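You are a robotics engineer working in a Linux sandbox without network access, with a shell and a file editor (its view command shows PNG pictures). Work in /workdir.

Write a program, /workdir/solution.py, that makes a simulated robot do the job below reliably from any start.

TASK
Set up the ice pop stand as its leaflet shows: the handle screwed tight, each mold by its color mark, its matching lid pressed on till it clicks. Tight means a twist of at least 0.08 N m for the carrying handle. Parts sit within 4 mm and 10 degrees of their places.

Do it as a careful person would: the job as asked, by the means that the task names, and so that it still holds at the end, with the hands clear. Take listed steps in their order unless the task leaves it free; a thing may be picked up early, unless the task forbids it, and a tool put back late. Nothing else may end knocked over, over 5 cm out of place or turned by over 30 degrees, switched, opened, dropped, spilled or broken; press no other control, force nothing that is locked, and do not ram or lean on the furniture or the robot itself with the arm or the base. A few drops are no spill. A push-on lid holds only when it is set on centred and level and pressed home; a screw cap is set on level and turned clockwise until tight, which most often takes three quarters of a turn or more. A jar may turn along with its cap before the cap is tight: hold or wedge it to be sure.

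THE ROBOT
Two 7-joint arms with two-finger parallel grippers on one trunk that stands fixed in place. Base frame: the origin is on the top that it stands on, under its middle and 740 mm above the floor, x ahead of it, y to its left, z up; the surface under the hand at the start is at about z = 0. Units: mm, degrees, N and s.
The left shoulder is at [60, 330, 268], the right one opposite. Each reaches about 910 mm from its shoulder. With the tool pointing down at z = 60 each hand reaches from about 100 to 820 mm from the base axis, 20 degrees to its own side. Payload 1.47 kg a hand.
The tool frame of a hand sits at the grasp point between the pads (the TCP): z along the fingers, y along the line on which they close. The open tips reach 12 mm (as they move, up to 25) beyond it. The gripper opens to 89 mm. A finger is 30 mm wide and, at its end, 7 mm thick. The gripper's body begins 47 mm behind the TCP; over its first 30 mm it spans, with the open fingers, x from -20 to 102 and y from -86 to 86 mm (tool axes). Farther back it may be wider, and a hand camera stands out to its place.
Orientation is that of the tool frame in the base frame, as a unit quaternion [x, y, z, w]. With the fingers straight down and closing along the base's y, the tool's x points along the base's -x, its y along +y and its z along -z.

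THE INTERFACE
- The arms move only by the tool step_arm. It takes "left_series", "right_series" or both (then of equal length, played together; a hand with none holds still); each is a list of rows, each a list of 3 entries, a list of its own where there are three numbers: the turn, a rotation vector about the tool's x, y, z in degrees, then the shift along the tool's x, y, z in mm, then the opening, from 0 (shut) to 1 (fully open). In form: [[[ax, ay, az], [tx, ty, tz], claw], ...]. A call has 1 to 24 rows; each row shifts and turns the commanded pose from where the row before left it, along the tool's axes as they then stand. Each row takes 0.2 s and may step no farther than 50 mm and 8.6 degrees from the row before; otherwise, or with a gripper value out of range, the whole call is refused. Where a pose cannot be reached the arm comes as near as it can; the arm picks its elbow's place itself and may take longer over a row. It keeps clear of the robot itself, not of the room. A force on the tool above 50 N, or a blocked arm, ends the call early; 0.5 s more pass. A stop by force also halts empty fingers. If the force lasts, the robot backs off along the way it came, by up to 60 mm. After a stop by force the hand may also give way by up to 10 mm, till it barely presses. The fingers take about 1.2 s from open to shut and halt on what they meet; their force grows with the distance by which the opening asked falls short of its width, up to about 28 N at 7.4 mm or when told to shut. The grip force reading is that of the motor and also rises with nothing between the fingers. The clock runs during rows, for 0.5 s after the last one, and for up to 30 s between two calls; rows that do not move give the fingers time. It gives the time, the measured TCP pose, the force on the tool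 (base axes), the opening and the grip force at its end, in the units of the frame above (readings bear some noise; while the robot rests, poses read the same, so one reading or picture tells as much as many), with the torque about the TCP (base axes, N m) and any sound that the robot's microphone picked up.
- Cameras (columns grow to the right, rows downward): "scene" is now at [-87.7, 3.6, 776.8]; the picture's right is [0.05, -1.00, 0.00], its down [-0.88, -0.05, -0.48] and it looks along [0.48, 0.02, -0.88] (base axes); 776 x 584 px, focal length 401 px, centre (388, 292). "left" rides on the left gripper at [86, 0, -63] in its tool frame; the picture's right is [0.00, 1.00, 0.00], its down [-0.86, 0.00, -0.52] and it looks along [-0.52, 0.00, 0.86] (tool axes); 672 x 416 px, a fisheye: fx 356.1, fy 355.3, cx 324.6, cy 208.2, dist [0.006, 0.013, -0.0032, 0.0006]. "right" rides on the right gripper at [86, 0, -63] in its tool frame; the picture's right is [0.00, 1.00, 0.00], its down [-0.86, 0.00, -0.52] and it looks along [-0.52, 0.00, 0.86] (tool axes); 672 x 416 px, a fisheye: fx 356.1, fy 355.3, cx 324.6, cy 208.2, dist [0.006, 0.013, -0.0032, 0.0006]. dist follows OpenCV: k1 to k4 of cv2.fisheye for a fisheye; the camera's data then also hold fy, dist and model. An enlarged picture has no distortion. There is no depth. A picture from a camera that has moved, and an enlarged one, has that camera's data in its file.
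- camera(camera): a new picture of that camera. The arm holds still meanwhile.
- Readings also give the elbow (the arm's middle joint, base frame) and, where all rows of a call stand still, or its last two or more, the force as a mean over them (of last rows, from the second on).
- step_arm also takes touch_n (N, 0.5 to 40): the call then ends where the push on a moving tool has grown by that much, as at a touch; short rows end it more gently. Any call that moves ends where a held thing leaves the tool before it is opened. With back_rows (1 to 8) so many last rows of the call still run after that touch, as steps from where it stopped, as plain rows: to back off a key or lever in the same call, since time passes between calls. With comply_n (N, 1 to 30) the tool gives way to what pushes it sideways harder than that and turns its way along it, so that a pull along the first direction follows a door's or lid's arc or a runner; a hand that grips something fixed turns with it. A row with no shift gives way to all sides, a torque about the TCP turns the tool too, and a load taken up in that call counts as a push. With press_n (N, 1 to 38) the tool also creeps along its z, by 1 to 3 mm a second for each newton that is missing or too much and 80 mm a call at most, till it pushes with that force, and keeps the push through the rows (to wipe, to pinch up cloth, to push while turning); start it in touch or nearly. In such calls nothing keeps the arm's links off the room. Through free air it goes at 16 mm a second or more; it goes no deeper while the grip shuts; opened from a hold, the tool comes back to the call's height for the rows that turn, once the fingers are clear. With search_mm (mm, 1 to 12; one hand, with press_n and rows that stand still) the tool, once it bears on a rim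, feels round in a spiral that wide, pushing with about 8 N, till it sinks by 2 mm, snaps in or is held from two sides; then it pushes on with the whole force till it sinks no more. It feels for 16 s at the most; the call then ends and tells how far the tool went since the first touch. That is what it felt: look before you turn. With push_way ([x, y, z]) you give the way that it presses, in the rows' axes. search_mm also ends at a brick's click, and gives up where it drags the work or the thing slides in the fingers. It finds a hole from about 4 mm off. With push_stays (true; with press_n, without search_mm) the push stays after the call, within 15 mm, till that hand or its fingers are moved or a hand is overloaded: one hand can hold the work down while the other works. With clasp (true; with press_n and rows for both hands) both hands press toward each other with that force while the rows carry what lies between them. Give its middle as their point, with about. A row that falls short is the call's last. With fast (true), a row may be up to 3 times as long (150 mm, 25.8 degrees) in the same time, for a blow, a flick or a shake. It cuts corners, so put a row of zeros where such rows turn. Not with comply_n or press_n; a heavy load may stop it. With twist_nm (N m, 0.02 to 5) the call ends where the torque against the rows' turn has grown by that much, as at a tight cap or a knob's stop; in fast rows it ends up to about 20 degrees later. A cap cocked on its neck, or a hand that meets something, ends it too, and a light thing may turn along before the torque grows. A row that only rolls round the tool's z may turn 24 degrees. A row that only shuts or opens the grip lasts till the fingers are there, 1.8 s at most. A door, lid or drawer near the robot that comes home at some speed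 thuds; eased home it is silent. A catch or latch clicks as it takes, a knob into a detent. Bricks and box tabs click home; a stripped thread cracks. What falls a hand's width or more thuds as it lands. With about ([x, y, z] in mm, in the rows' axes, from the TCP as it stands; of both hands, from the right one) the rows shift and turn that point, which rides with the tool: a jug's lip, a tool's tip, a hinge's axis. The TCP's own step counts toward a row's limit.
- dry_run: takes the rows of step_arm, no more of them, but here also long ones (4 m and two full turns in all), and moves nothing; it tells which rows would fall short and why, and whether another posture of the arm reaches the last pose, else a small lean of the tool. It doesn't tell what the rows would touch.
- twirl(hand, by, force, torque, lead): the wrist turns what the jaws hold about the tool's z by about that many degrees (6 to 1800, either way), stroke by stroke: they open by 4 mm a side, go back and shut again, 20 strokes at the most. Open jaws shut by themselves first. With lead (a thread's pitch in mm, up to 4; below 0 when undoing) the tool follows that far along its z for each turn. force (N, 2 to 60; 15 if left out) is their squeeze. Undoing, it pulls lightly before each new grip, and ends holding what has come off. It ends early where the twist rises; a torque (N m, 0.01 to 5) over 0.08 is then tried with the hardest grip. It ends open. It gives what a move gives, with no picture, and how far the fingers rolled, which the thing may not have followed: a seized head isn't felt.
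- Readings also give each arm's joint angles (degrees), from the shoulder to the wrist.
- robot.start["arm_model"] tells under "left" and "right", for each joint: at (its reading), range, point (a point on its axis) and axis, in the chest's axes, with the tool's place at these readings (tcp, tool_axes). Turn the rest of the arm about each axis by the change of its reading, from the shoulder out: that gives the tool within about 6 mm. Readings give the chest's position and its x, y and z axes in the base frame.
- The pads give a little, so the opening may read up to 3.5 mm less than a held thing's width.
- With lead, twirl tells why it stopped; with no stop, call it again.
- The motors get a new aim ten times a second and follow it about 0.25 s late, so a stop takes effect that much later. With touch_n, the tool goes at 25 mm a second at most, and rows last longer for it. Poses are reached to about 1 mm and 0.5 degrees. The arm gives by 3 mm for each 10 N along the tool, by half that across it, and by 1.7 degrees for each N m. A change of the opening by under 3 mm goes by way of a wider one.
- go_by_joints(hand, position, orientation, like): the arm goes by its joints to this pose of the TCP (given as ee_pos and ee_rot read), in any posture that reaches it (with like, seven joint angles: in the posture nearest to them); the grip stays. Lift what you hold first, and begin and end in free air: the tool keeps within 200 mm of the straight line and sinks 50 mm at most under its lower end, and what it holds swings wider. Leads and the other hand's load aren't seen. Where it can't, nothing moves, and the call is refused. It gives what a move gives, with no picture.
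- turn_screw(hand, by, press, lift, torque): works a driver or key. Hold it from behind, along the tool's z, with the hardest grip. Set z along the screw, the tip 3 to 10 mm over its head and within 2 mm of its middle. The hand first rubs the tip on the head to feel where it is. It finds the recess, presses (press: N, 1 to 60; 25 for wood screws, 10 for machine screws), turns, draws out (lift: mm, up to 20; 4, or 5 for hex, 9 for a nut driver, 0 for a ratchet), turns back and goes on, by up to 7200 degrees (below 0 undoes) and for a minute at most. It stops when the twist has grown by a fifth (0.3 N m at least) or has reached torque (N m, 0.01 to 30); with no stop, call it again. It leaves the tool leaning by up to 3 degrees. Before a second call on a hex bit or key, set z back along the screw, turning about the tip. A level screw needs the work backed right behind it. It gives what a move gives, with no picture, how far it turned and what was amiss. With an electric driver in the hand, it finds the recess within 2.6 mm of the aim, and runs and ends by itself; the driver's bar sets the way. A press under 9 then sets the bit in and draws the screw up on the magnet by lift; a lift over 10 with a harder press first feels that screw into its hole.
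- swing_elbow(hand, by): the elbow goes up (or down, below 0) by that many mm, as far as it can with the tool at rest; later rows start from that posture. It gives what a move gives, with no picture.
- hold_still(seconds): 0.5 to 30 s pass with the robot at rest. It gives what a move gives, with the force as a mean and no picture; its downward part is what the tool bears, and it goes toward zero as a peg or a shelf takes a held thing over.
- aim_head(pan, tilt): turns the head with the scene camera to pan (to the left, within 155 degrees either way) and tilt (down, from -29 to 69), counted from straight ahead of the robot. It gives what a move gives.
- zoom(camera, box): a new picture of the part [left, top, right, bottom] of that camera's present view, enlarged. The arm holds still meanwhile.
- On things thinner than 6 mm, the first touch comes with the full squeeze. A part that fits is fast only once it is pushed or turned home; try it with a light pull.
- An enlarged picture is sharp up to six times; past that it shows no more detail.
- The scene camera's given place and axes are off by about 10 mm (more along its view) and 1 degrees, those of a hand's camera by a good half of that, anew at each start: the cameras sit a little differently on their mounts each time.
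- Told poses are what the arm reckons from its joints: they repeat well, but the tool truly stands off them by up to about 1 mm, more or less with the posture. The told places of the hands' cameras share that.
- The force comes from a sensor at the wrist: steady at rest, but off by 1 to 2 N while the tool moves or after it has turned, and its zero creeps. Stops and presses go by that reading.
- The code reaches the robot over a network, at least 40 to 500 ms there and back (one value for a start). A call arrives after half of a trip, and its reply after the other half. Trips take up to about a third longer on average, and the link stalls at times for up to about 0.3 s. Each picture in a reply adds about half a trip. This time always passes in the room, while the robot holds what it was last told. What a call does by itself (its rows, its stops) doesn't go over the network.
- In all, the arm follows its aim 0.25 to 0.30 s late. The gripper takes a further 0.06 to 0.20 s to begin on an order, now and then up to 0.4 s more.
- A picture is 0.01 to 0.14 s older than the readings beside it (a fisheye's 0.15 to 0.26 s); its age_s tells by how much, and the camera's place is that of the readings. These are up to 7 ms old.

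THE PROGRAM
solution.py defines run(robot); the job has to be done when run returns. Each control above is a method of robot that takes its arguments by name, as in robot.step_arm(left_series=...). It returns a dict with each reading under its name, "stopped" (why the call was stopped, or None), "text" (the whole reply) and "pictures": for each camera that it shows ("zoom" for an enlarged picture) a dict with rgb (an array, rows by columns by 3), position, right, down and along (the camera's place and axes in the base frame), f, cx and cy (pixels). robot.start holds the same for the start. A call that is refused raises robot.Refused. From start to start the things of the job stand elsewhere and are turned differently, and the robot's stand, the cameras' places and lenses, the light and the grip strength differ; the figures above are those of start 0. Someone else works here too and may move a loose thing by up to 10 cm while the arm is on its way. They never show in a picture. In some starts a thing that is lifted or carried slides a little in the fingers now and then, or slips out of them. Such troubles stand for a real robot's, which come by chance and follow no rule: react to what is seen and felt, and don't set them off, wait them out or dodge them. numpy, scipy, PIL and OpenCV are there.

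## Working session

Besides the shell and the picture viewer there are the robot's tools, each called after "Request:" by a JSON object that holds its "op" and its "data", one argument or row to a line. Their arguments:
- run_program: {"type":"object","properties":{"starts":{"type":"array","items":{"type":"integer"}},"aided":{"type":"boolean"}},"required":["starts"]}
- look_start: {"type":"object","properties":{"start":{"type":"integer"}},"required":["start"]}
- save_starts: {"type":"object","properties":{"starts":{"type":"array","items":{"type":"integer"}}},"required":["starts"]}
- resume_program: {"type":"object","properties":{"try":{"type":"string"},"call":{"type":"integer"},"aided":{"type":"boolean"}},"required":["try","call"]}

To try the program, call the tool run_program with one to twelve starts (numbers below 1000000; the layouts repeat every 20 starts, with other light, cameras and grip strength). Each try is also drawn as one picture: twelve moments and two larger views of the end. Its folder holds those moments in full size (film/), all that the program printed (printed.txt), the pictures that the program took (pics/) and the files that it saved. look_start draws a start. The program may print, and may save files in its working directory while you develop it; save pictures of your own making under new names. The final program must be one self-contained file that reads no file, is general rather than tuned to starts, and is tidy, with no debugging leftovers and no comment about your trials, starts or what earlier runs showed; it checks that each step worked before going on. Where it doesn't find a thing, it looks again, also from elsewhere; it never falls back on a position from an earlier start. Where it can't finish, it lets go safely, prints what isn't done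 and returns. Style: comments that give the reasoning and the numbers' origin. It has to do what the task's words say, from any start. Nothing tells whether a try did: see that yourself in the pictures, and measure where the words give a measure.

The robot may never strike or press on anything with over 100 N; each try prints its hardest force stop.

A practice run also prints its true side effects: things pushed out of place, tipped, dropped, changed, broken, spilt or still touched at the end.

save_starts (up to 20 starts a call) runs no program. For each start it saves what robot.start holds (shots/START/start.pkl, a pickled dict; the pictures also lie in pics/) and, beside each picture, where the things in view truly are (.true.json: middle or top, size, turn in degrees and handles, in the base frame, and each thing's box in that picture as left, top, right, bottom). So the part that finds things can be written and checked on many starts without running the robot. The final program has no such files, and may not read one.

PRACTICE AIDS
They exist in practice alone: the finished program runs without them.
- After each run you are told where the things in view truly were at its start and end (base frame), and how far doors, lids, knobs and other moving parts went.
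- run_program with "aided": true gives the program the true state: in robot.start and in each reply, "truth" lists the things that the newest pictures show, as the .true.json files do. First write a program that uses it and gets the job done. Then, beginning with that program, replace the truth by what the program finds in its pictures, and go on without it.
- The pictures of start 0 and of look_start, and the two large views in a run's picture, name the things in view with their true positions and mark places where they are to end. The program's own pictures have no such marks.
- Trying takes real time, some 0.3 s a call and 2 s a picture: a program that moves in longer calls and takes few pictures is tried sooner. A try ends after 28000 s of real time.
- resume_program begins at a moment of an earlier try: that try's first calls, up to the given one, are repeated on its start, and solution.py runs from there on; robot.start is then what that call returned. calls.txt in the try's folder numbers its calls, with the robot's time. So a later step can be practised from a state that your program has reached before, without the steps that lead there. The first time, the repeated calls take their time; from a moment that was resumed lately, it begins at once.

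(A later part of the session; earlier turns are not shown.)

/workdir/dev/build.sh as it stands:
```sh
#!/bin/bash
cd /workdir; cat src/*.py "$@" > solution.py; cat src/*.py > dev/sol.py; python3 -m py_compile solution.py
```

```bash
cd /workdir; cat src/60_survey.py
```

```text
# ---------------------------------------------------------------------------
# Finding things
# ---------------------------------------------------------------------------

WORK_AREA = (90.0, 600.0), (-440.0, 440.0)
WIDE_AREA = (-60.0, 720.0), (-620.0, 620.0)     # as far as a hand can pick something up
CERTAIN = 0.8   # support that ends a search
SURE = 0.6      # support of a fit that is believed: wrong ones mostly get under 0.4
FAIR = 0.52     # just over what a mold gets that has slid along its own length
LIKELY = 0.4    # enough where there is other evidence, or where a closer look will follow
FLAT = (3, 3, 0.3, 0.1, 0.1, 3)     # spread of a thing that can only slide on what it stands on
LYING = (5, 5, 1, 0.1, 0.1, 6)      # the same, where less is known
ANYHOW = (5, 5, 5, 8, 8, 8)
# How parts come to rest, as turns about their z and then their y; the usual way first.
RESTING = {"mold": ((0, -88.6), (90, -87.3), (0, 0), (0, 180)),
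           "lid": ((0, 77), (0, 103), (90, 70), (90, 109)),
           "handle": ((0, 0), (0, 86))}


def resting(part, spot, way, yaw):
    """A part that rests in one of its ways with its middle over a spot of the ground."""
    pose = turn(z=yaw) @ turn(y=way[1]) @ turn(z=way[0]) @ shift(z=-MIDDLES[part.kind])
    return shift(*spot) @ shift(z=-carry(pose, np.concatenate(part.shape))[:, 2].min()) @ pose


def turned(part, pose, *change):
    """A part's pose turned about its middle by a rotation vector in the base's axes."""
    return nudge(pose, np.array([0, 0, 0, *change]), part.middle(pose))


def attitudes(step):
    """Turns that point z every way, about so many degrees apart."""
    return [turn(z=yaw) @ turn(y=tilt) for tilt in range(0, 181, step)
            for yaw in np.arange(0, 360, step / max(np.sin(np.radians(tilt)), 0.01))]


def corners_of(part, margin, pose=None):
    """Points round a part, to enlarge a picture to."""
    cube = grid(1, 1, 1, 1)
    points = np.concatenate([carry(solid, cube) for solid in (part.pose if pose is None else pose) @ part.solid])
    return (points[:, None] + margin * cube).reshape(-1, 3)


class Survey(Rig):
    """Knows where the parts are."""

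    def __init__(self, robot):
        super().__init__(robot)
        self.stand, self.handle = Part("stand", "any"), Part("handle", None)
        self.molds = {colour: Part("mold", colour) for colour in LEAFLET_ORDER}
        self.lids = {colour: Part("lid", colour) for colour in LEAFLET_ORDER}
        self.parts = [self.stand, self.handle, *self.molds.values(), *self.lids.values()]
        self.seats = {}     # each colour's row and column in the stand
        self.rack = None
        self.first_looks = {}   # each area as the head saw it before anything was touched
        self.surveys = 0
        self.in_doubt = False   # whether things may have moved since the last look round

    def assembly(self):
        """The stand and what is fitted to it."""
        return [self.stand] + [part for part in self.parts if part.fitted]

    def shift_stand(self, motion):
        for part in self.assembly():
            part.pose = motion @ part.pose

    def base_of(self, part):
        """What a part is fitted to."""
        return self.molds[part.colour] if part.kind == "lid" else self.stand

    def seat(self, part):
        """The part's pose when it is fitted, but for half turns."""
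        if part.kind == "mold":
            row, column = self.seats[part.colour]
            return self.stand.pose @ shift(row * SLOT_ROW, column * SEAT_PITCH, MOLD_LENGTH - SLOT_DEPTH)
        return self.base_of(part).pose

    def finder(self, part, views, least_seen=0.0):
        return Finder(views, part.shape, part.colour, self.things([part]), least_seen)

    def overview(self, area=WORK_AREA):
        """An area as the head sees it, with the arms out of the way."""
        for arm in sorted(self.arms, key=lambda arm: -arm.sign * arm.pose[1, 3]):
            self.retire(arm)
        return self.look(None, np.array(list(itertools.product(*area, (0, 100)))))

    def close_views(self, points, count, part):
        """Views of some points round a part from the empty hands: from directions that are at
        least 35 degrees apart and in which little is in the way."""
        middle, options, views = (points.min(0) + points.max(0)) / 2, [], []
        probes, things = middle + grid(15, 30, 30) + (0, 0, 12), self.things([part]) + self.backdrop + TRUNK
        for arm, slant, yaw in itertools.product(self.arms, (30, 10, 45), (0, 45, 90, 135, 180, 240, 300)):
            goal = viewpoint(middle, yaw * arm.sign, slant, 290)
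            hidden = blocked(carry(goal, CAMERA_IN_TOOL), probes, things).mean()
            options.append((hidden + 0.15 * (arm.sign * middle[1] < 0) + abs(slant - 30) / 400, arm, goal))
        for _, arm, goal in sorted(options, key=lambda option: option[0]):
            sight = carry(goal, CAMERA_IN_TOOL) - middle
            if (len(views) < count and not arm.load
                    and all(angle_between(sight, view.origin - middle) > 35 for view in views)
                    and self.hand_room([goal], FULLY_OPEN) > 25 and self.reach(arm, [goal])):
                self.retire(self.other(arm))
                with contextlib.suppress(Trouble):
                    self.travel(arm, goal)
                    if arm.opening < FULLY_OPEN:    # shut fingers are in the middle of the picture
                        self.grip(arm, FULLY_OPEN)
                    views.append(self.look(arm, points))
        return views

    def side_view(self, helper, part):
        """A held part as the other hand sees it from its end of the stand: one view, or none."""
        for swing, slant in itertools.product((0, 20, -20, 40, -40, 55, -55), (60, 45)):
            goal = viewpoint(part.middle(), heading(self.stand.pose) - 90 * helper.sign + swing, slant, 340)
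            track = self.hand_room([goal], helper.width) > 25 and self.reach(helper, [goal])
            if track and self.arm_room(helper, [goal], track) > 20:
                with contextlib.suppress(Trouble):
                    self.travel(helper, goal)
                    view = self.look(helper, corners_of(part, 35))
                    self.retire(helper)
                    return [view]
        return []

    # -- The first look

    def survey(self):
        for part in self.parts:
            part.pose = None
        for arm in self.arms:
            self.grip(arm, FULLY_OPEN)
        scene = self.overview()
        self.surveys += 1   # after one that went wrong, a hand looks for the stand instead of the head
        nearer = [] if self.surveys % 2 else self.close_views(grid(200, 200, 200) + (270, 0, 0), 1, self.stand)
        self.stand.pose = self.find_stand((nearer or [scene])[0])
        self.find_rack([scene])
        views = [view for arm in self.arms for view in self.calibrate_hand(arm)]
        scene = self.overview()
        self.calibrate_head(scene)
        self.first_looks = {area: self.overview(area) for area in (WORK_AREA, WIDE_AREA)}
        self.read_marks(views)
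        self.find_rack(views + [scene])
        for mold in self.molds.values():
            self.find_mold(mold, views + [scene])
        self.find_handle(views + [scene])

    def find_stand(self, view):
        seeds = [shift(*spot) @ turn(z=yaw) for spot in grid(60, 120, 180) + (270, 0, STAND_TOP)
                 for yaw in range(-90, 90, 5)]
        support, pose = Finder([view], SHAPES["stand"], "any").scan(seeds, grid(5, 30, 30), 5, (5, 5, 20, 0.1, 0.1, 3))
        if support < SURE:
            raise Trouble("the stand was not found")
        # The scale tells the head's error, not the stand's height: back along the line of sight.
        sight = pose[:3, 3] - view.origin
        return shift(*(view.origin + sight * (STAND_TOP - view.origin[2]) / sight[2])) @ turn(z=heading(pose))

    def sighting(self, view):
        """The stand as one view shows it whose camera may be off: (support, pose)."""
        seeds = [self.stand.pose @ shift(z=up) @ turn(z=yaw) for yaw in (-2, 0, 2) for up in range(-24, 25, 8)]
        return self.finder(self.stand, [view]).best(seeds, grid(3, 48, 48), 3, (10, 10, 15, 1.5, 1.5, 2), tries=4)

    def calibrate_hand(self, arm):
        """Look at the marks from near and far and from three sides to learn the mount's error.

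        The handle isn't found yet, so only over the stand does the hand go below its height.
        """
        views, sightings = [], []
        for yaw, slant, away in ((180, 30, 290), (90, 35, 260), (0, 31, 165), (0, 5, 270), (135, 20, 330)):
            goal = viewpoint(self.stand.pose[:3, 3], yaw * arm.sign, slant, away)
            if len(views) < 4 and self.hand_room([goal], arm.width) > 20 and self.reach(arm, [goal]):
                self.travel(arm, goal)
                view = self.look(arm)
                support, pose = self.sighting(view)
                if support > 0.7:
                    views.append(view)
                    sightings.append(pose)
        self.retire(arm)
        if len(views) < 3:
            raise Trouble(f"the {arm.side} camera did not find the stand")
        # The second hand is tied to the first one's result, so that the two agree.
        spread = (30, 30, 0.3, 3) if arm is self.arms[0] else (0.7, 0.7, 0.3, 0.3)
        error, pose, slack = calibrate(views, sightings, self.stand.pose, spread)
        if slack > 1.2:
            raise Trouble("the stand moved while it was looked at")
        self.cameras[arm.side].error, self.stand.pose = error, pose
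        return views

    def calibrate_head(self, view):
        support, pose = self.sighting(view)
        if support < SURE:
            raise Trouble("the head did not find the stand")
        self.cameras["scene"].error = calibrate([view], [pose], self.stand.pose, (0.3, 0.3, 0.3, 0.2))[0]

    def read_marks(self, views):
        """Give each colour the seat whose mark shows it best."""
        score = np.zeros((6, 6))
        for view in views:
            shares = view.shares()
            for seat, (row, column) in enumerate(SEATS):
                points = carry(self.stand.pose, grid(2, 2, 12) + (row * MARK_ROW, column * SEAT_PITCH, 0))
                uv = view.project(points)[None]
                seen = view.shows(uv) & ~blocked(view.origin, points, self.things([self.stand]) + view.hands)
                score[:, seat] += [np.mean(sample(shares[colour], uv) * seen) for colour in LEAFLET_ORDER]
        seats = linear_sum_assignment(-score)[1]
        if score[range(6), seats].min() < 1.0:
            raise Trouble("the stand's marks could not be read")
        self.seats = {colour: SEATS[seat] for colour, seat in zip(LEAFLET_ORDER, seats)}

    def place_rack(self, pose):
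        self.rack, self.fixtures = pose, [pose @ plate for plate in RACK_PLATES]

    def find_rack(self, views):
        """Find the rack by the six lids' plates, and then each lid in it."""
        plates = Finder(views[-1:], [SHAPES["lid"][0] + (x, y, 0) for x, y in RACK_PLACES], "any")
        seeds = [shift(*spot) @ turn(z=yaw) for spot in grid(60, 120, 120) + (400, 0, RACK_TOP) for yaw in (-8, 0, 8)]
        support, pose = plates.scan(seeds, grid(4, 32, 32), 4, (5, 5, 0.1, 0.1, 0.1, 4))
        if support < LIKELY:
            raise Trouble("the rack was not found")
        self.place_rack(pose)
        self.backdrop, self.boards = [pose @ LEAFLET, pose @ WALL], [pose @ board for board in BOARDS]
        places = [self.rack @ shift(x, y) for x, y in RACK_PLACES]
        for lid in self.lids.values():
            lid.pose = None
        for lid in self.lids.values():
            support, pose = self.finder(lid, views).best(places, grid(2, 6, 6), 2, (4, 4, 0.5, 0.5, 0.5, 4), tries=1)
            lid.pose = pose if support > LIKELY else None

    def ground(self, area, step):
        """A map of points on what a part could lie on: the stand, the rack, or else a board."""
        x, y = np.meshgrid(np.arange(*area[0], step), np.arange(*area[1], step), indexing="ij")
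        points = np.stack([x, y, np.full_like(x, BOARD_TOP)], -1)
        for solid, top in ((self.stand.pose @ self.stand.solid[0], STAND_TOP), (self.rack @ RACK, RACK_TOP)):
            points[(np.abs(carry(inverse(solid), points)[..., :2]) < 1).all(-1), 2] = top
        return points

    def spots(self, part, view, area):
        """Places on the ground where a view shows a part's colour, or has changed."""
        points = self.ground(area, 4.0) + (0, 0, 15)
        uv = view.project(points)
        amount = view.shows(uv)
        if part.colour:     # all but the colour of its twin, which is known
            for solid in self.things([part, self.stand])[len(self.fixtures):] + view.hands:
                amount &= ~blocked(view.origin, points.reshape(-1, 3), [grown(solid, 4)]).reshape(amount.shape)
            amount = amount * sample(view.likeness(part.colour, 1.0), uv)
        if view.fresh is not None:
            amount = amount * np.maximum(sample(view.fresh, uv), 0.35 if part.colour else 0)
        return patches(amount, points, 6 if part.colour else 12) - (0, 0, 15)

    def candidates(self, part, views, spots, ways):
        """Poses at which views may show a part at rest near some spots: the best at each place,
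        the best first."""
        step, twist = (4.0, 12) if part.colour else (3.0, 8)
        # Upright, the handle looks the same from all sides and the others after a half turn.
        upright_yaws = range(0, 180, twist) if part.colour else (0,)
        shapes = [resting(part, (0, 0, 0), way, yaw) for way in ways
                  for yaw in (range(0, 360, twist) if way[1] % 180 else upright_yaws)]
        spots = spots[views[-1].shows(views[-1].project(spots))]
        seeds = [shift(*spot) @ shape for spot in spots for shape in shapes]
        found = self.finder(part, views).search(seeds, grid(step, 28, 28), step)
        return distinct(found, 6, part.middle(np.eye(4)))

    def find_mold(self, mold, views):
        """Look for a mold on its flat side; the last view is the head's. From afar its taper
        hardly shows, so it is tried both ways round."""
        found = self.candidates(mold, views[-1:], self.spots(mold, views[-1], WORK_AREA), RESTING["mold"][:1])
        seeds = [turned(mold, pose, 0, 0, yaw) for pose in found[:2] for yaw in (0, 180)]
        if seeds:
            mold.found(*self.finder(mold, views).best(seeds, grid(2, 8, 8), 2, LYING, tries=4), LIKELY)

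    def find_handle(self, views):
        """Look for the upright handle's knob everywhere in front of the leaflet, then fit the whole.
        The head's view counts as much as all the hands' views, in which the fingers may hide it."""
        handle, fits = self.handle, []
        seeds = [shift(*spot) for spot in self.ground(WORK_AREA, 28.0).reshape(-1, 3)]
        seeds = [seed for seed in seeds if gap(seed @ handle.solid, self.backdrop) > 0]
        knobs = KnobFinder(views[-1:], handle.shape[2:], None, self.things([handle]))
        for seed in distinct(knobs.search(seeds, grid(2, 14, 14), 3), 6):
            from_head, pose = self.finder(handle, views[-1:]).best([seed], grid(2, 8, 8), 2, LYING)
            from_all, pose = self.finder(handle, views).fit(pose, LYING)
            fits.append(((from_head + from_all) / 2, pose))
        handle.found(*max(fits, key=lambda fit: fit[0]), FAIR)

    # -- Looking again

    def sight(self, part, views, spread, needed=SURE):
        """Bring a part's pose up to date; tells whether it is still about where it was."""
        frame, finder = shift(*part.middle()), self.finder(part, views)
        support, pose = finder.fit(part.pose, spread, frame)
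        if support < 0.75:
            seeds = [turned(part, part.pose, 0, 0, yaw) for yaw in (-8, -4, 0, 4, 8)]
            other_support, other = finder.best(seeds, grid(2, 12, 12), 2, spread, frame)
            if other_support > support + 0.05:
                support, pose = other_support, other
        if support < needed:
            return False
        if part is self.stand:
            self.shift_stand(pose @ inverse(part.pose))
        part.pose = pose
        return True

    def in_place(self, part, views):
        """Whether views, or else closer ones from elsewhere, show a part within 4 mm and 6 degrees
        of its seat. If not, its pose is what they do show."""
        seat = self.seat(part)
        for again in (False, True):
            part.pose = seat
            if again:
                views = self.close_views(corners_of(part, 30), 2, part)
            if not self.sight(part, views, (1.5, 1.5, 1.5, 2, 2, 2), LIKELY):
                part.pose = None
            elif distance(part.pose, seat) < 4 and angle_between(part.pose[:3, 2], seat[:3, 2]) < 6:
                part.pose = seat
                return True
        return False

    def pin_to_stand(self, view):
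        """Shift a view's camera so that it shows the slots where the stand is held to be. What it
        then measures near the stand is free of the errors of arm and mount."""
        support, pose = Finder([view], SLOTS, None, self.things([self.stand])).fit(
            self.stand.pose, (2, 2, 0.1, 0.1, 0.1, 0.5), reach=2.5)
        if support < SURE:
            raise Trouble("the stand is not where it was")
        view.origin = view.origin - (pose - self.stand.pose)[:3, 3]

    def sight_load(self, arm, views):
        """Measure how a held part sits: between the pads it slides and swivels, but stays centred."""
        part, pads = arm.load, arm.pose @ shift(z=PAD_MIDDLE)
        finder, spread = self.finder(part, views), (2, 0.7, 2, 3, 4, 3)
        support, pose = finder.fit(part.pose, spread, pads)
        if support < 0.75:
            seeds = [pads @ turn(y=swivel) @ inverse(pads) @ part.pose for swivel in range(-45, 46, 5)]
            other_support, other = finder.best(seeds, grid(2, x=20, z=24) @ pads[:3, :3].T, 2, spread, pads, tries=3)
            if other_support > support + 0.05:
                support, pose = other_support, other
        if support < LIKELY:
            raise Trouble(f"the {part.name} is not seen in the {arm.side} hand")
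        part.pose, arm.hold = pose, inverse(arm.pose) @ pose

    def follow(self, group, frame, view):
        """How a group of parts that stand on one thing has slid, as a motion; None if it is not seen."""
        shape = [carry(inverse(frame) @ part.pose, points) for part in group if part.colour for points in part.shape]
        colours = {part.colour for part in group if part.colour}
        finder = Finder([view], shape, colours.pop() if len(colours) == 1 else "any")
        support, pose = finder.fit(frame, FLAT)
        if support < 0.7:   # one place off, two thirds of it may fit
            seeds = [shift(*spot) @ frame @ turn(z=yaw) for spot in grid(52, 104, 104) for yaw in range(-50, 51, 5)]
            support, pose = max((support, pose), finder.scan(seeds, grid(4, 28, 28), 4, FLAT), key=lambda fit: fit[0])
        return pose @ inverse(frame) if support > FAIR else None

    def look_round(self):
        """See anew where everything is. A loose part that is not where it was counts as lost."""
        scene = self.overview()
        motion = self.follow(self.assembly(), self.stand.pose, scene)
        for view in self.close_views(corners_of(self.stand, 100), 2, self.stand) if motion is None else ():
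            motion = self.follow(self.assembly(), self.stand.pose, view) if motion is None else motion
        if motion is None:
            raise Trouble("the stand was not found")
        self.shift_stand(motion)
        loose = [part for part in self.parts if part not in self.assembly() + [arm.load for arm in self.arms]
                 and part.pose is not None]
        racked = [part for part in loose if part.kind == "lid" and gap(part.pose @ part.solid, self.rack @ RACK) < -20]
        motion = self.follow(racked, self.rack, scene) if racked else None
        if motion is not None:
            self.place_rack(motion @ self.rack)
            for lid in racked:
                lid.pose = motion @ lid.pose
        for part in loose:
            known = part.pose
            if not self.sight(part, [scene], FLAT, FAIR):
                part.hint, part.pose = known, None
                if part.kind == "mold":
                    self.find_mold(part, [scene])
            elif distance(part.pose, known) < 6:    # the head is no surer than that
                part.pose = known
        self.in_doubt = False

    def could_be(self, part, pose):
        """Whether a pose is above the table and leaves room for the other parts: a mold can pass for
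        its lid, and the other way round. A lid's plug and stick don't count, as they go into a mold."""
        others = [solid for other in self.parts[1:] if other is not part and other.pose is not None
                  for solid in other.pose @ other.solid[:2]]
        return lowest(pose @ part.solid) > -8 and gap(pose @ part.solid[:2], others + self.backdrop[1:]) > -8

    def best_of(self, part, fits):
        return max([(0.0, None)] + [fit for fit in fits if self.could_be(part, fit[1])], key=lambda fit: fit[0])

    def fit_handle(self, views, near):
        """The handle, however it lies near a point: (support, pose).

        Gleams and shadows along its thin shaft catch a fit that begins a few mm off. So the knob
        is found first, and the shaft is swung about that, coarsely and then finely.
        """
        things, pieces, pivot = self.things([self.handle]), self.handle.shape, shift(z=KNOB_MIDDLE)
        seeds = [shift(*spot) for spot in grid(36, 108, 108, 72) + (*near[:2], 102)]
        found = KnobFinder(views, BALL, None, things).search(seeds, grid(4, 18, 18, 18), 4)
        seeds = [ball @ attitude @ inverse(pivot) for ball in distinct(found, 6)
                 for attitude in attitudes(8) if (ball @ attitude @ inverse(pivot))[2, 3] > -5]
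        fits = []
        for _, pose in Finder(views, pieces[1:2], None, things).search(seeds, grid(3, 3, 3, 3), 4)[:4]:
            _, pose = Finder(views, pieces[2:], None, things).best(
                [pose], grid(1.5, 6, 6, 6), 1.5, (3, 3, 3, 1, 1, 1), pose @ pivot)
            seeds = [pose @ pivot @ turn(*swing) @ inverse(pivot) for swing in grid(1, 7, 7)]
            fits.append(self.finder(self.handle, views, least_seen=0.5).best(
                seeds, grid(1, 1, 1, 1), 1, np.ones(6), pose @ pivot, tries=6))
        return self.best_of(self.handle, fits)

    def fit_coloured(self, part, views, guess, eye):
        """A mold or lid, however it lies near a guess that was made from an eye: (support, pose)."""
        middle, half = part.middle(guess), shift(z=MIDDLES[part.kind])
        finder = self.finder(part, views, least_seen=0.5)

        def refined(seeds, within):
            """The best fit near some seeds, and the same end for end, which has much the same outline."""
            fit = finder.best(seeds, grid(3, within, within, within), 3, ANYHOW, tries=5)
            flipped = [fit[1] @ half @ turn(y=180) @ shift(z=along) @ inverse(half) for along in range(-30, 31, 15)]
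            return [fit, finder.best(flipped, grid(3, 9, 9, 9), 3, ANYHOW)]

        # If it lies on something, it is nearer to the eye than was thought, or one end of it is.
        sight = (eye - middle) / np.linalg.norm(eye - middle)
        seeds = [shift(*(nearer * sight)) @ turned(part, guess, *(tilt * np.cross(guess[:3, 2], sight)))
                 for nearer in range(-18, 64, 9) for tilt in range(-32, 33, 8)]
        fits = [finder.fit(guess, ANYHOW)] + refined(seeds, 9)
        if self.best_of(part, fits)[0] <= CERTAIN:
            seeds = [shift(*middle) @ attitude @ turn(z=roll) @ inverse(half)
                     for attitude in attitudes(18) for roll in range(0, 180, 45)]
            found = (pose for _, pose in finder.search(seeds, grid(7, 35, 35, 35), 7) if self.could_be(part, pose))
            seeds = [turned(part, pose, *change) for pose in itertools.islice(found, 6) for change in grid(9, 9, 9, 9)]
            fits += refined(seeds + [guess], 6)
        return self.best_of(part, fits)

    def locate(self, part, guess, eye):
        """Go and look at a part that may have been seen from an eye: (support, pose)."""
        views = self.close_views(part.middle(guess) + grid(85, 85, 85, 85), 3, part)
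        if len(views) < 2:
            return 0.0, None
        return self.fit_coloured(part, views, guess, eye) if part.colour else self.fit_handle(views, part.middle(guess))

    def lookouts(self, part):
        """Views to seek a lost part in, each with its area: from the head, which knows what has
        changed, then, if it has a colour to tell it by, from the hands, which see what the head can't."""
        for area in (WORK_AREA, WIDE_AREA):
            yield self.overview(area).compare(self.first_looks[area]), area
        for y in (0, 260, -260) if part.colour else ():
            for view in self.close_views(grid(170, 170, 170) + (330, y, 0), 2, part):
                yield view, WIDE_AREA

    def guesses(self, part, view, area):
        """Poses of a lost part that are worth a closer look, the likeliest first."""
        def fitting(poses, needed):
            fits = [self.finder(part, [view], least_seen=0.5).fit(pose, ANYHOW) for pose in poses if pose is not None]
            return [pose for support, pose in sorted(fits, key=lambda fit: -fit[0])
                    if support > needed and self.could_be(part, pose)]

        # It may have dropped into its seat, or back to where it came from.
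        yield from fitting([self.seat(part), part.home], SURE)
        spots = self.spots(part, view, area)
        found = fitting(self.candidates(part, [view], spots, RESTING[part.kind]), 0.25)
        yield from found[:1]
        # Wedged or half hidden, it fits no way of resting, but it still shows as a patch.
        yield from (resting(part, spot, RESTING[part.kind][0], 0) for spot in spots[:1 if part.colour else 3])
        yield from found[1:2]

    def leads(self, part):
        """All guesses at a lost part, each with the eye that it was seen from."""
        if part.hint is not None:
            yield part.hint, part.middle(part.hint) + (0, 0, 500)
        for view, area in self.lookouts(part):
            yield from ((guess, view.origin) for guess in self.guesses(part, view, area))
        for spot in () if part.colour else sorted(grid(160, 160, 320) + (310, 0, 0), key=lambda spot: abs(spot[1])):
            yield shift(*spot) @ shift(z=-30), None     # the whole table, bit by bit

    def hunt(self, part):
        """Find a lost part, however it lies."""
        tried, best = [], (0.0, None)
        for guess, eye in self.leads(part):
            if all(np.linalg.norm(part.middle(guess) - spot) > 25 for spot in tried):
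                tried.append(part.middle(guess))
                best = max(best, self.locate(part, guess, eye), key=lambda fit: fit[0])
                if best[0] > (SURE if part.colour else CERTAIN - 0.1):   # without a colour, stray edges can mislead
                    break
        if best[0] <= FAIR:
            part.searches += 1
            raise Trouble(f"the {part.name} was not found")
        part.pose, part.hint = best[1], None
```

```bash
cd /workdir; cat src/70_plan.py
```

```text
# ---------------------------------------------------------------------------
# Choosing grasps
# ---------------------------------------------------------------------------

# Heights along a part: where the pads' middle goes when it is taken by its top end, to be fitted,
# or from the side, which leaves that end free for the other hand.
END_HOLD = {"mold": -6.0, "lid": 29.0, "handle": 137.0}
END_WIDTH = {"mold": 46.0, "lid": 22.0, "handle": 32.0}
SIDE_HOLD = {"mold": -55.0, "lid": -30.0, "handle": 70.0}
SIDE_WIDTH = {"mold": (42.0, 22.0), "lid": (11.0, 3.0), "handle": (12.0, 12.0)}     # along y, along x
# The way into the seat as (outward from the handle, up). It begins above the fitted parts, and a
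# lid's plate, which would graze the knob, keeps outward till it is below it.
WAY_IN = {"mold": ((4, 100), (4, 60), (0, SLOT_DEPTH + 10), (0, 3)),
          "lid": ((5, 117), (5, STICK_LENGTH + 8), (3, STICK_LENGTH - 4), (0, 30), (0, 0)),
          "handle": ((0, 70), (0, STUD_HEIGHT + 8), (0, 0))}
AIR = 14.0      # the fingers come this much wider than a part,
WIDE = 18.0     # or this much, to a part in the other hand,
LOOSE = 7.0     # and let go this much wider: fitted molds are only 20 mm apart
BEST_FIT = 9.0  # the merit of a fitting with 6 mm of room all round and a good view


class Grasp:
    """The tool's pose in a part's frame, the width between the pads, and how little it is liked.
    Its style is "end", "side" or "rough"."""

    def __init__(self, tool, width, cost, style):
        self.tool, self.hold = tool, inverse(tool)
        self.width, self.cost, self.style = width, cost, style
        self.opening = width + (LOOSE if style == "rough" else AIR)


def end_grasps(kind):
    """From the top end. A hand that leans toward its camera keeps its body off the handle, 32 mm
    from the slots, and sees the part better; other leans are for where the arm can't do that."""
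    choices = {"handle": itertools.product(range(0, 360, 45), (0,), (0,)),
               "mold": itertools.product((0, 180), (15, 20, 8, 3, -15, -22), (0, 5)),
               "lid": itertools.product((0, 180), (12, 20, 5, 0, -15, -22), (0,))}[kind]
    return [Grasp(shift(z=END_HOLD[kind] + higher) @ pointing_down(yaw, lean) @ shift(z=-PAD_MIDDLE),
                  END_WIDTH[kind], min(0.25 * abs(lean - 14), 4) + 0.2 * higher, "end")
            for yaw, lean, higher in choices]


def side_grasps(part, floor=-np.inf):
    """From the side; leaning or rolled, they can get by a neighbour."""
    grasps = []
    for side, yaw, lean, roll in itertools.product(range(0, 360, 90), (0, 180), (0, 15, -15, 30, -30, 50, -50),
                                                   (0, 8, -8, 14, -14)):
        width = SIDE_WIDTH[part.kind][side // 90 % 2]
        tool = (shift(z=SIDE_HOLD[part.kind]) @ turn(z=side) @ turn(y=90) @ turn(x=roll) @ pointing_down(yaw, lean)
                @ shift(z=8 - fingertip(width)))
        # The tips reach 8 mm past the axis, or as far as the floor lets them.
        tips = min(lowest(part.pose @ tool @ hand_boxes(opening)[:2]) for opening in (width, width + AIR))
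        back = max(0.0, floor + 2.5 - tips) / max(0.5, -(part.pose @ tool)[2, 2])
        if back < 10:
            # With the camera on the side of the top end, it sees the other hand come.
            cost = 0.1 * abs(lean) + 0.25 * abs(roll) + (yaw == 180) + (width < SIDE_WIDTH[part.kind][0])
            grasps.append(Grasp(tool @ shift(z=-back), width, cost, "side"))
    return grasps


def skin(part):
    """Points all over a part's sides, in its own frame, 3 mm apart along it."""
    rings = [points.reshape(-1, RING, 3) for points in part.shape]
    return np.concatenate([np.linspace(a, b, 2 + int(abs(a[0, 2] - b[0, 2]) / 3)).reshape(-1, 3)
                           for levels in rings for a, b in zip(levels, levels[1:])])


def rough_grasps(part, firm):
    """Anywhere along a part and from any side: only good for getting it out of a tight place.
    A firm one has the part's widest place well inside the pads; others may squeeze it out."""
    grasps, body = [], skin(part)
    for along, side, yaw, lean, roll in itertools.product(
            np.linspace(body[:, 2].min(), body[:, 2].max(), 9), range(0, 360, 90), (0, 180),
            range(-90, 90, 15), (0, 12, -12) if firm else (0, 12, -12, 24, -24)):
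        tool = shift(z=along) @ turn(z=side) @ turn(y=90) @ turn(x=roll) @ pointing_down(yaw, lean)
        slant = angle_between((part.pose @ tool)[:3, 2], (0, 0, -1))
        x, y, z = carry(inverse(tool), body).T
        for bite in (26, 18, 13 if firm else 10) if slant < 65 else ():
            tips = z[np.abs(x) < 16].min() + bite
            inner, outer = y[(np.abs(x) < 10) & (z < tips - 8)], y[(np.abs(x) < 17) & (z < tips + 5 * firm)]
            if len(inner) and np.ptp(inner) > np.ptp(outer) - (2 if firm else 20):
                cost = abs(roll) / 6 + slant / 25 + abs(along - MIDDLES[part.kind]) / 20 + 60 / bite
                middle = shift(0, (outer.min() + outer.max()) / 2, tips - fingertip(np.ptp(outer)))
                grasps.append(Grasp(tool @ middle, np.ptp(outer), cost, "rough"))
    return grasps


def room_between(given, width, grasp):
    """The room between a hand that holds a part and then leaves, and one that comes to a grasp."""
    going = [given @ shift(z=-back) @ hand_boxes(width + air) for back, air in ((0, 0), (0, AIR), (30, AIR))]
    return gap(going, [grasp.tool @ shift(z=-back) @ hand_boxes(grasp.width + air)
                       for back, air in ((50, WIDE), (25, WIDE), (0, WIDE), (0, 0))])


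def steepest(tool):
    """The most upright direction along the pads' faces, which is the way to come to a part."""
    way = (0, 0, 1) - tool[2, 1] * tool[:3, 1]
    return way / np.linalg.norm(way)


class Planner(Survey):
    """Picks, among many grasps and poses, those with room round them that the arms can reach."""

    def __init__(self, robot):
        super().__init__(robot)
        self.misses = []    # of each pick or drag that went wrong: where the part's middle was, and the tool's goal

    def outward(self, part):
        return self.stand.pose[:3, 0] * self.seats.get(part.colour, (0,))[0]

    def way_in(self, part, hold, yaw):
        """The tool's poses on the way into the seat."""
        last = self.seat(part) @ turn(z=yaw) @ inverse(hold)
        return [shift(*(out * self.outward(part) + (0, 0, up))) @ last for out, up in WAY_IN[part.kind]]

    def room_on(self, way, part, hold):
        """The least gap round a hand and its part on the way into the seat, and as it lets go."""
        return self.hand_room([way[0]] + stepped(way[0], way[1:], 10), END_WIDTH[part.kind] + LOOSE,
                              [part, self.base_of(part), self.stand], hold @ part.solid, STAND_TOP)

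    def plan_fit(self, arm, part, hold):
        """The best turn of a held part in its seat: (merit, yaw), or None if it is not held for that."""
        pads = carry(inverse(hold), (0, 0, PAD_MIDDLE)) - (0, 0, END_HOLD[part.kind])
        if angle_between(hold[:3, 2], (0, 0, -1)) > 40 or np.abs(pads).max() > 15:
            return None
        options = []
        for yaw in (range(0, 360, 45) if part.kind == "handle" else (0, 180)):
            way = self.way_in(part, hold, yaw)
            room = self.room_on(way, part, hold)
            # From the outer side the camera sees the seat past the handle and the other row.
            facing = way[-1][:3, 0] @ (self.stand.pose[:3, 0] if part.kind == "handle" else self.outward(part))
            options.append((min(room, 6) + 3 * (abs(facing) if part.kind == "handle" else facing), room, yaw, way))
        for merit, room, yaw, way in sorted(options, key=lambda option: -option[0]):
            track = room > 1.5 and self.reach(arm, way)
            if track:   # how near the robot lets its arms come is known only roughly
                return merit - max(0.0, 30 - self.elbow_room(arm, track, self.other(arm).rest_joints)) / 4, yaw
        return None

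    def fittings(self, arm, part):
        """The grasps by the top end with which an arm can fit a part: (merit, grasp), the best first."""
        found = [(self.plan_fit(arm, part, grasp.hold), grasp) for grasp in end_grasps(part.kind)]
        return sorted(((fit[0], grasp) for fit, grasp in found if fit), key=lambda option: -option[0])

    def missed(self, tool):
        """How often it has gone wrong with the tool about there."""
        return sum(distance(tool, goal) < 15 and angle_between(tool[:3, 2], goal[:3, 2]) < 14
                   for _, goal in self.misses)

    def pick_options(self, part, grasps, floor, least=1.0):
        """Grasps with room to come to them, for each hand: (merit, arm, grasp, way down), the best first."""
        options = []
        for grasp in grasps:
            tool = part.pose @ grasp.tool
            if self.hand_room([tool], grasp.opening, [part], floor=floor) < least:
                continue
            for up in (steepest(tool), -tool[:3, 2])[:1 + (grasp.style == "rough")]:
                poses = [shift(*(up * height)) @ tool for height in range(90, -1, -15)]
                room = min(self.hand_room(poses, opening, [part], floor=floor)
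                           for opening in (grasp.opening, grasp.width))
                if room > least:
                    merit = min(room, 9) - grasp.cost + 20 * (grasp.style == "end") - 6 * self.missed(tool)
                    options += [(merit + 0.02 * arm.sign * tool[1, 3], arm, grasp, poses) for arm in self.arms]
                    break
        return sorted(options, key=lambda option: -option[0])

    def plan_pick(self, part):
        """The hand, grasp and way down to take a part with: by its top end if that leads to the seat,
        else by its side, so that the other hand can take that end. None if it is boxed in."""
        fittings = {arm: self.fittings(arm, part) for arm in self.arms}
        if not any(fittings.values()):
            raise Trouble(f"there is no room to fit the {part.name}")
        floor = carry(part.pose, np.concatenate(part.shape))[:, 2].min()
        lifted = np.array([shift(z=up) @ part.pose for up in range(15, 90, 15)])[:, None] @ part.solid
        grasps = end_grasps(part.kind) + (side_grasps(part, floor) if gap(lifted, self.things([part])) > -3 else [])
        grasps = [grasp for grasp in grasps if angle_between((part.pose @ grasp.tool)[:3, 2], (0, 0, -1)) < 50]
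        best, plan = -np.inf, None
        for merit, arm, grasp, poses in self.pick_options(part, grasps, floor):
            if best >= merit + BEST_FIT:
                break
            if grasp.style == "end":
                onward = (more for more, end in fittings[arm] if np.allclose(end.tool, grasp.tool))
            else:
                onward = (more for more, end in fittings[self.other(arm)]
                          if room_between(grasp.tool, grasp.width, end) > 7)
            merit += next(onward, -np.inf)
            if merit > best and self.reach(arm, poses) and self.rehearse(arm, poses):
                best, plan = merit, (arm, grasp, poses)
        return plan

    def plan_rough_pick(self, part, firm):
        """The same, with any grasp that lifts the part out. If it need not be firm, the hand may
        also graze the boxes round the other things, which are on the large side."""
        floor = min(lowest(part.pose @ part.solid), BOARD_TOP) + 1
        for _, arm, grasp, poses in self.pick_options(part, rough_grasps(part, firm), floor, 1.0 if firm else -0.9):
            if gap(np.array(poses)[:, None] @ hand_boxes(grasp.opening)[2:], part.pose @ part.solid) > 0:
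                if self.reach(arm, poses) and self.rehearse(arm, poses):
                    return arm, grasp, poses
        return None

    def openness(self, part, solid):
        """How good a place is for a part's boxes: free all round, on the boards short of their rails,
        and with room for a hand between it and the robot."""
        spot, rack = solid[0, :2, 3], self.rack[:2, 3]
        astray = np.linalg.norm(spot - np.clip(spot, rack + (-170, -270), rack + (-70, 270)))
        cramped = max(0.0, 240 - cdist([spot], POSTS).min())
        return gap(solid, self.things([part]) + self.backdrop, enough=30.0) - (astray + cramped) / 5

    def plan_drag(self, part):
        """The hand and its way to slide a lying part into the open, with shut fingers pressed on its back."""
        points, solid, things = carry(part.pose, skin(part)), part.pose @ part.solid, self.things([part])
        things += self.boards if points[:, 2].min() < BOARD_TOP / 2 else []
        if np.ptp(points[:, 2]) > 70:
            return None     # it would only be knocked over
        options = []
        for yaw, length in itertools.product(range(0, 360, 20), (40, 75, 110)):
            slide = shift(*(length * turn(z=yaw)[:3, 0]))
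            if gap(np.array(stepped(np.eye(4), [slide], 8))[:, None] @ solid, things) > min(gap(solid, things), 0) - 2:
                # It follows best when it is held by its middle, or else by the end that goes ahead.
                for along in (0, 22 * np.sign(part.pose[:3, 2] @ slide[:3, 3])):
                    x, y, _ = part.middle() + along * part.pose[:3, 2]
                    spot = x, y, points[np.linalg.norm(points[:, :2] - (x, y), axis=1) < 14, 2].max()
                    end = carry(slide, spot)
                    repeats = sum(np.linalg.norm(goal[:2, 3] - end[:2]) < 30 for _, goal in self.misses)
                    merit = self.openness(part, slide @ solid) - length / 15 - abs(along) / 4 - 20 * repeats
                    options.append((merit, spot, slide))
        for _, spot, slide in sorted(options, key=lambda option: -option[0])[:24]:
            for arm, lean, yaw in itertools.product(sorted(self.arms, key=lambda arm: -arm.sign * spot[1]),
                                                    (0, 20, -20, 40, -40), range(0, 360, 30)):
                tool = shift(*spot) @ pointing_down(yaw, lean) @ shift(-16 * np.sign(lean), 0, -fingertip(0))
                way = [shift(z=80) @ tool, tool, slide @ tool, shift(z=80) @ slide @ tool]
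                if (self.hand_room(stepped(way[0], way, 12), 0, [part], floor=0) > 3
                        and self.reach(arm, way) and self.rehearse(arm, way)):
                    return arm, None, way
        return None

    def plans(self, part):
        """Ways to get at a part, each (arm, grasp, way) or None, from the usual one to the last resort."""
        yield from [self.plan_pick(part)] * 2
        yield self.plan_rough_pick(part, firm=True)
        yield self.plan_drag(part)
        yield self.plan_rough_pick(part, firm=False)

    def ways_out(self, arm):
        """Ways to lift a held part from among other things, those first that graze least."""
        part, options = arm.load, []
        things = self.things([part])
        # What it seems to pass through has a hole there, about half way down a lid's stick. In that
        # it can swing upright and then leave along its own length.
        whole = [thing for thing in things if gap(part.pose @ part.solid, thing) > -2]
        hole, hinge = carry(part.pose, (0, 0, -STICK_LENGTH / 2)), np.cross(part.pose[:3, 2], (0, 0, 1))
        swung = [nudge(arm.pose, np.append((0, 0, 0), swing * hinge), hole) for swing in (0, 15, 30, 45)]
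        draws = [(first, (first @ arm.hold)[:3, 2], whole) for first in swung[:1 if len(whole) == len(things) else 4]]
        draws += [(arm.pose, axis, things) for axis in (*np.eye(3)[:2], arm.pose[:3, 2])]
        for (first, axis, in_the_way), length in itertools.product(draws, (0, 15, -15, 30, -30, 45, -45, 70, -70)):
            corners = [shift(z=2) @ first] + [shift(*(length * axis)) @ shift(z=up) @ first for up in (2, 110)]
            legs = (stepped(arm.pose, corners[:2], 5), in_the_way), (stepped(corners[1], corners[2:], 5), things)
            if (length * axis[2] > -2 and (length or in_the_way is whole) and arm.can_go(corners)
                    and self.hand_room(legs[0][0] + legs[1][0], arm.width, [part], floor=0) > -1):
                grazing = sum(1 - gap(pose @ arm.hold @ part.solid, solids, enough=1.0)
                              for poses, solids in legs for pose in poses)
                options.append((grazing + (abs(length) + misturn(arm.pose, first)) / 15, corners))
        return [corners for _, corners in sorted(options, key=lambda option: option[0])]

    def plan_rest(self, arm):
        """The way down to where a held part can be left: where it came from, or else on free ground,
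        in one of its ways to rest or just as it is held."""
        part, poses = arm.load, []
        spots = sorted(grid(25, 125, 350) + (300, 0, BOARD_TOP), key=lambda spot: abs(spot[1] - 200 * arm.sign) / 20
                       - self.openness(part, np.array([shift(*spot) @ box((-50, 50), (-50, 50), (0, 80))])))
        for spot in spots[:4]:
            poses += [resting(part, spot, way, yaw) for way in RESTING[part.kind] for yaw in range(0, 360, 45)]
        for spot, lean, yaw in itertools.product(spots[:2], (0, 30, -30), range(0, 360, 90)):
            held = pointing_down(yaw, lean) @ arm.hold
            poses.append(shift(*spot) @ shift(z=-lowest(held @ part.solid)) @ held)
        for pose in ([] if part.home is None else [part.home]) + poses:
            for spin in range(0, 360, 180 if part.colour else 30):
                way = [shift(z=up) @ pose @ turn(z=spin) @ inverse(arm.hold) for up in (90, 45, 0)]
                if (angle_between(way[0][:3, 2], (0, 0, -1)) < 55
                        and self.hand_room(way, arm.width + LOOSE, [part], floor=BOARD_TOP - 3) > 0
                        and self.reach(arm, way)):
                    return way
        raise Trouble(f"there is no room to set the {part.name} down")

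    def plan_hold(self, helper, way):
        """The tool's pose on the stand to hold it down, leaning away from the hand that turns the handle."""
        working = self.reach(self.other(helper), way)[-1]
        swept = np.array([way[-1] @ turn(z=roll) for roll in range(0, 360, 15)])[:, None] @ hand_boxes(48)
        options = []
        for end, yaw, lean in itertools.product((1, -1), range(-50, 51, 10), (50, 45, 55)):
            # The camera is on the upper, inner side; the tips' outer corner touches.
            place = shift(0, 80 * end) @ turn(z=90 * end + yaw) @ pointing_down(0, -lean) @ shift(16, 0, -fingertip(0))
            poses = [shift(z=up) @ self.stand.pose @ place for up in (70, 40, 0)]
            room = min(self.hand_room(poses, 0, [self.stand, self.handle], floor=0),
                       gap(poses[-1] @ hand_boxes(0), swept))
            if room > 3:
                options.append((min(room, 12) - 0.1 * abs(yaw) + 0.05 * helper.sign * poses[0][1, 3], place, poses))
        for _, place, poses in sorted(options, key=lambda option: -option[0]):
            track = self.reach(helper, poses)
            if track and self.arm_room(helper, poses[-1:], track[-1:], way[-1], working) > 3:
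                return place
        raise Trouble("there is no room to hold the stand")

    def plan_carry(self):
        """The hand and grasp to carry the stand by its handle, and a step away from the robot; or None.
        After 40 mm, it still counts as being in its place."""
        things, solid = self.things(self.assembly()) + self.boards, self.stand.pose @ self.stand.solid
        steps = [shift(*(40 * turn(z=yaw)[:3, 0])) for yaw in (0, 20, -20, 40, -40)]
        steps.sort(key=lambda step: -gap(step @ solid, things, enough=15.0))
        for step, arm, grasp in itertools.product(steps, self.arms, end_grasps("handle")):
            tool = self.handle.pose @ grasp.tool
            way = [shift(z=70) @ tool, tool, step @ tool, shift(z=70) @ step @ tool]
            if (gap(step @ solid, things) > 2 and self.hand_room(way, grasp.opening, self.assembly()) > 3
                    and self.reach(arm, way)):
                return arm, grasp, step
        return None

    def plan_handover(self, giver):
        """Where a part changes hands: the giver's pose, and the taker's grasp.

        That is by the top end. If the giver has that end but the part has slid, it is taken by
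        the side, to be given back.
        """
        part, taker = giver.load, self.other(giver)
        given, options = inverse(giver.hold), []
        by_the_side = [(-BEST_FIT, grasp) for grasp in side_grasps(part) if grasp.cost < 2]
        for merit, grasp in self.fittings(taker, part) + by_the_side:
            room = room_between(given, giver.width, grasp)
            if room > 3:
                options.append((merit + min(room, 10) / 2 - grasp.cost, grasp))
        # Low and well out to one side, where a part that falls lands on open ground; but farther
        # than 250 mm across, the other arm is too stretched to work.
        sides = [np.clip(self.rack[1, 3] + side * giver.sign, -250, 250) for side in (240, 200, 130)]
        places = list(itertools.product((330, 290), set(sides), (150, 200, 250, 300), (0, 25, -25), (0, 15, -15)))
        places.sort(key=lambda p: -p[0] / 100 - giver.sign * p[1] / 50 + p[2] / 50 + abs(p[3]) / 10 + abs(p[4]) / 12)
        for _, grasp in sorted(options, key=lambda option: -option[0]):
            # The hands come from above like the arms of a V, each from its own side.
            up, across = -given[:3, 2] - grasp.tool[:3, 2], (grasp.tool[:3, 2] - given[:3, 2]) * giver.sign
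            frame = shift(*part.middle(np.eye(4)))
            frame[:3, :3] = np.transpose([v / np.linalg.norm(v) for v in (np.cross(across, up), across, up)])
            for *spot, yaw, tip in places:
                pose = shift(*spot) @ turn(z=yaw) @ turn(x=tip) @ inverse(frame)
                gives = [pose @ given @ shift(z=-back) for back in (0, 60)]
                takes = [pose @ grasp.tool @ shift(z=-back) for back in (60, 0)]
                if self.hand_room(gives + takes, 60, [part]) < 20:
                    continue
                giving, taking = self.reach(giver, gives), self.reach(taker, takes)
                if (giving and taking and all(map(taker.at_ease, taking))
                        and self.arm_room(taker, takes[:1], taking[:1], gives[0], giving[0]) > 10):
                    return gives[0], grasp
        raise Trouble(f"there is no room to pass the {part.name} over")
```

```bash
cd /workdir; bash dev/build.sh; wc -l solution.py; grep -n "truth\|open(" solution.py; python3 -m pyflakes solution.py 2>&1 | head; cp solution.py /tmp/solution_029.py; df -h /workdir | tail -1
```

```text
2289 solution.py
python3.13: No module named pyflakes
/dev/vda        252G  6.9G   75G   9% /
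```

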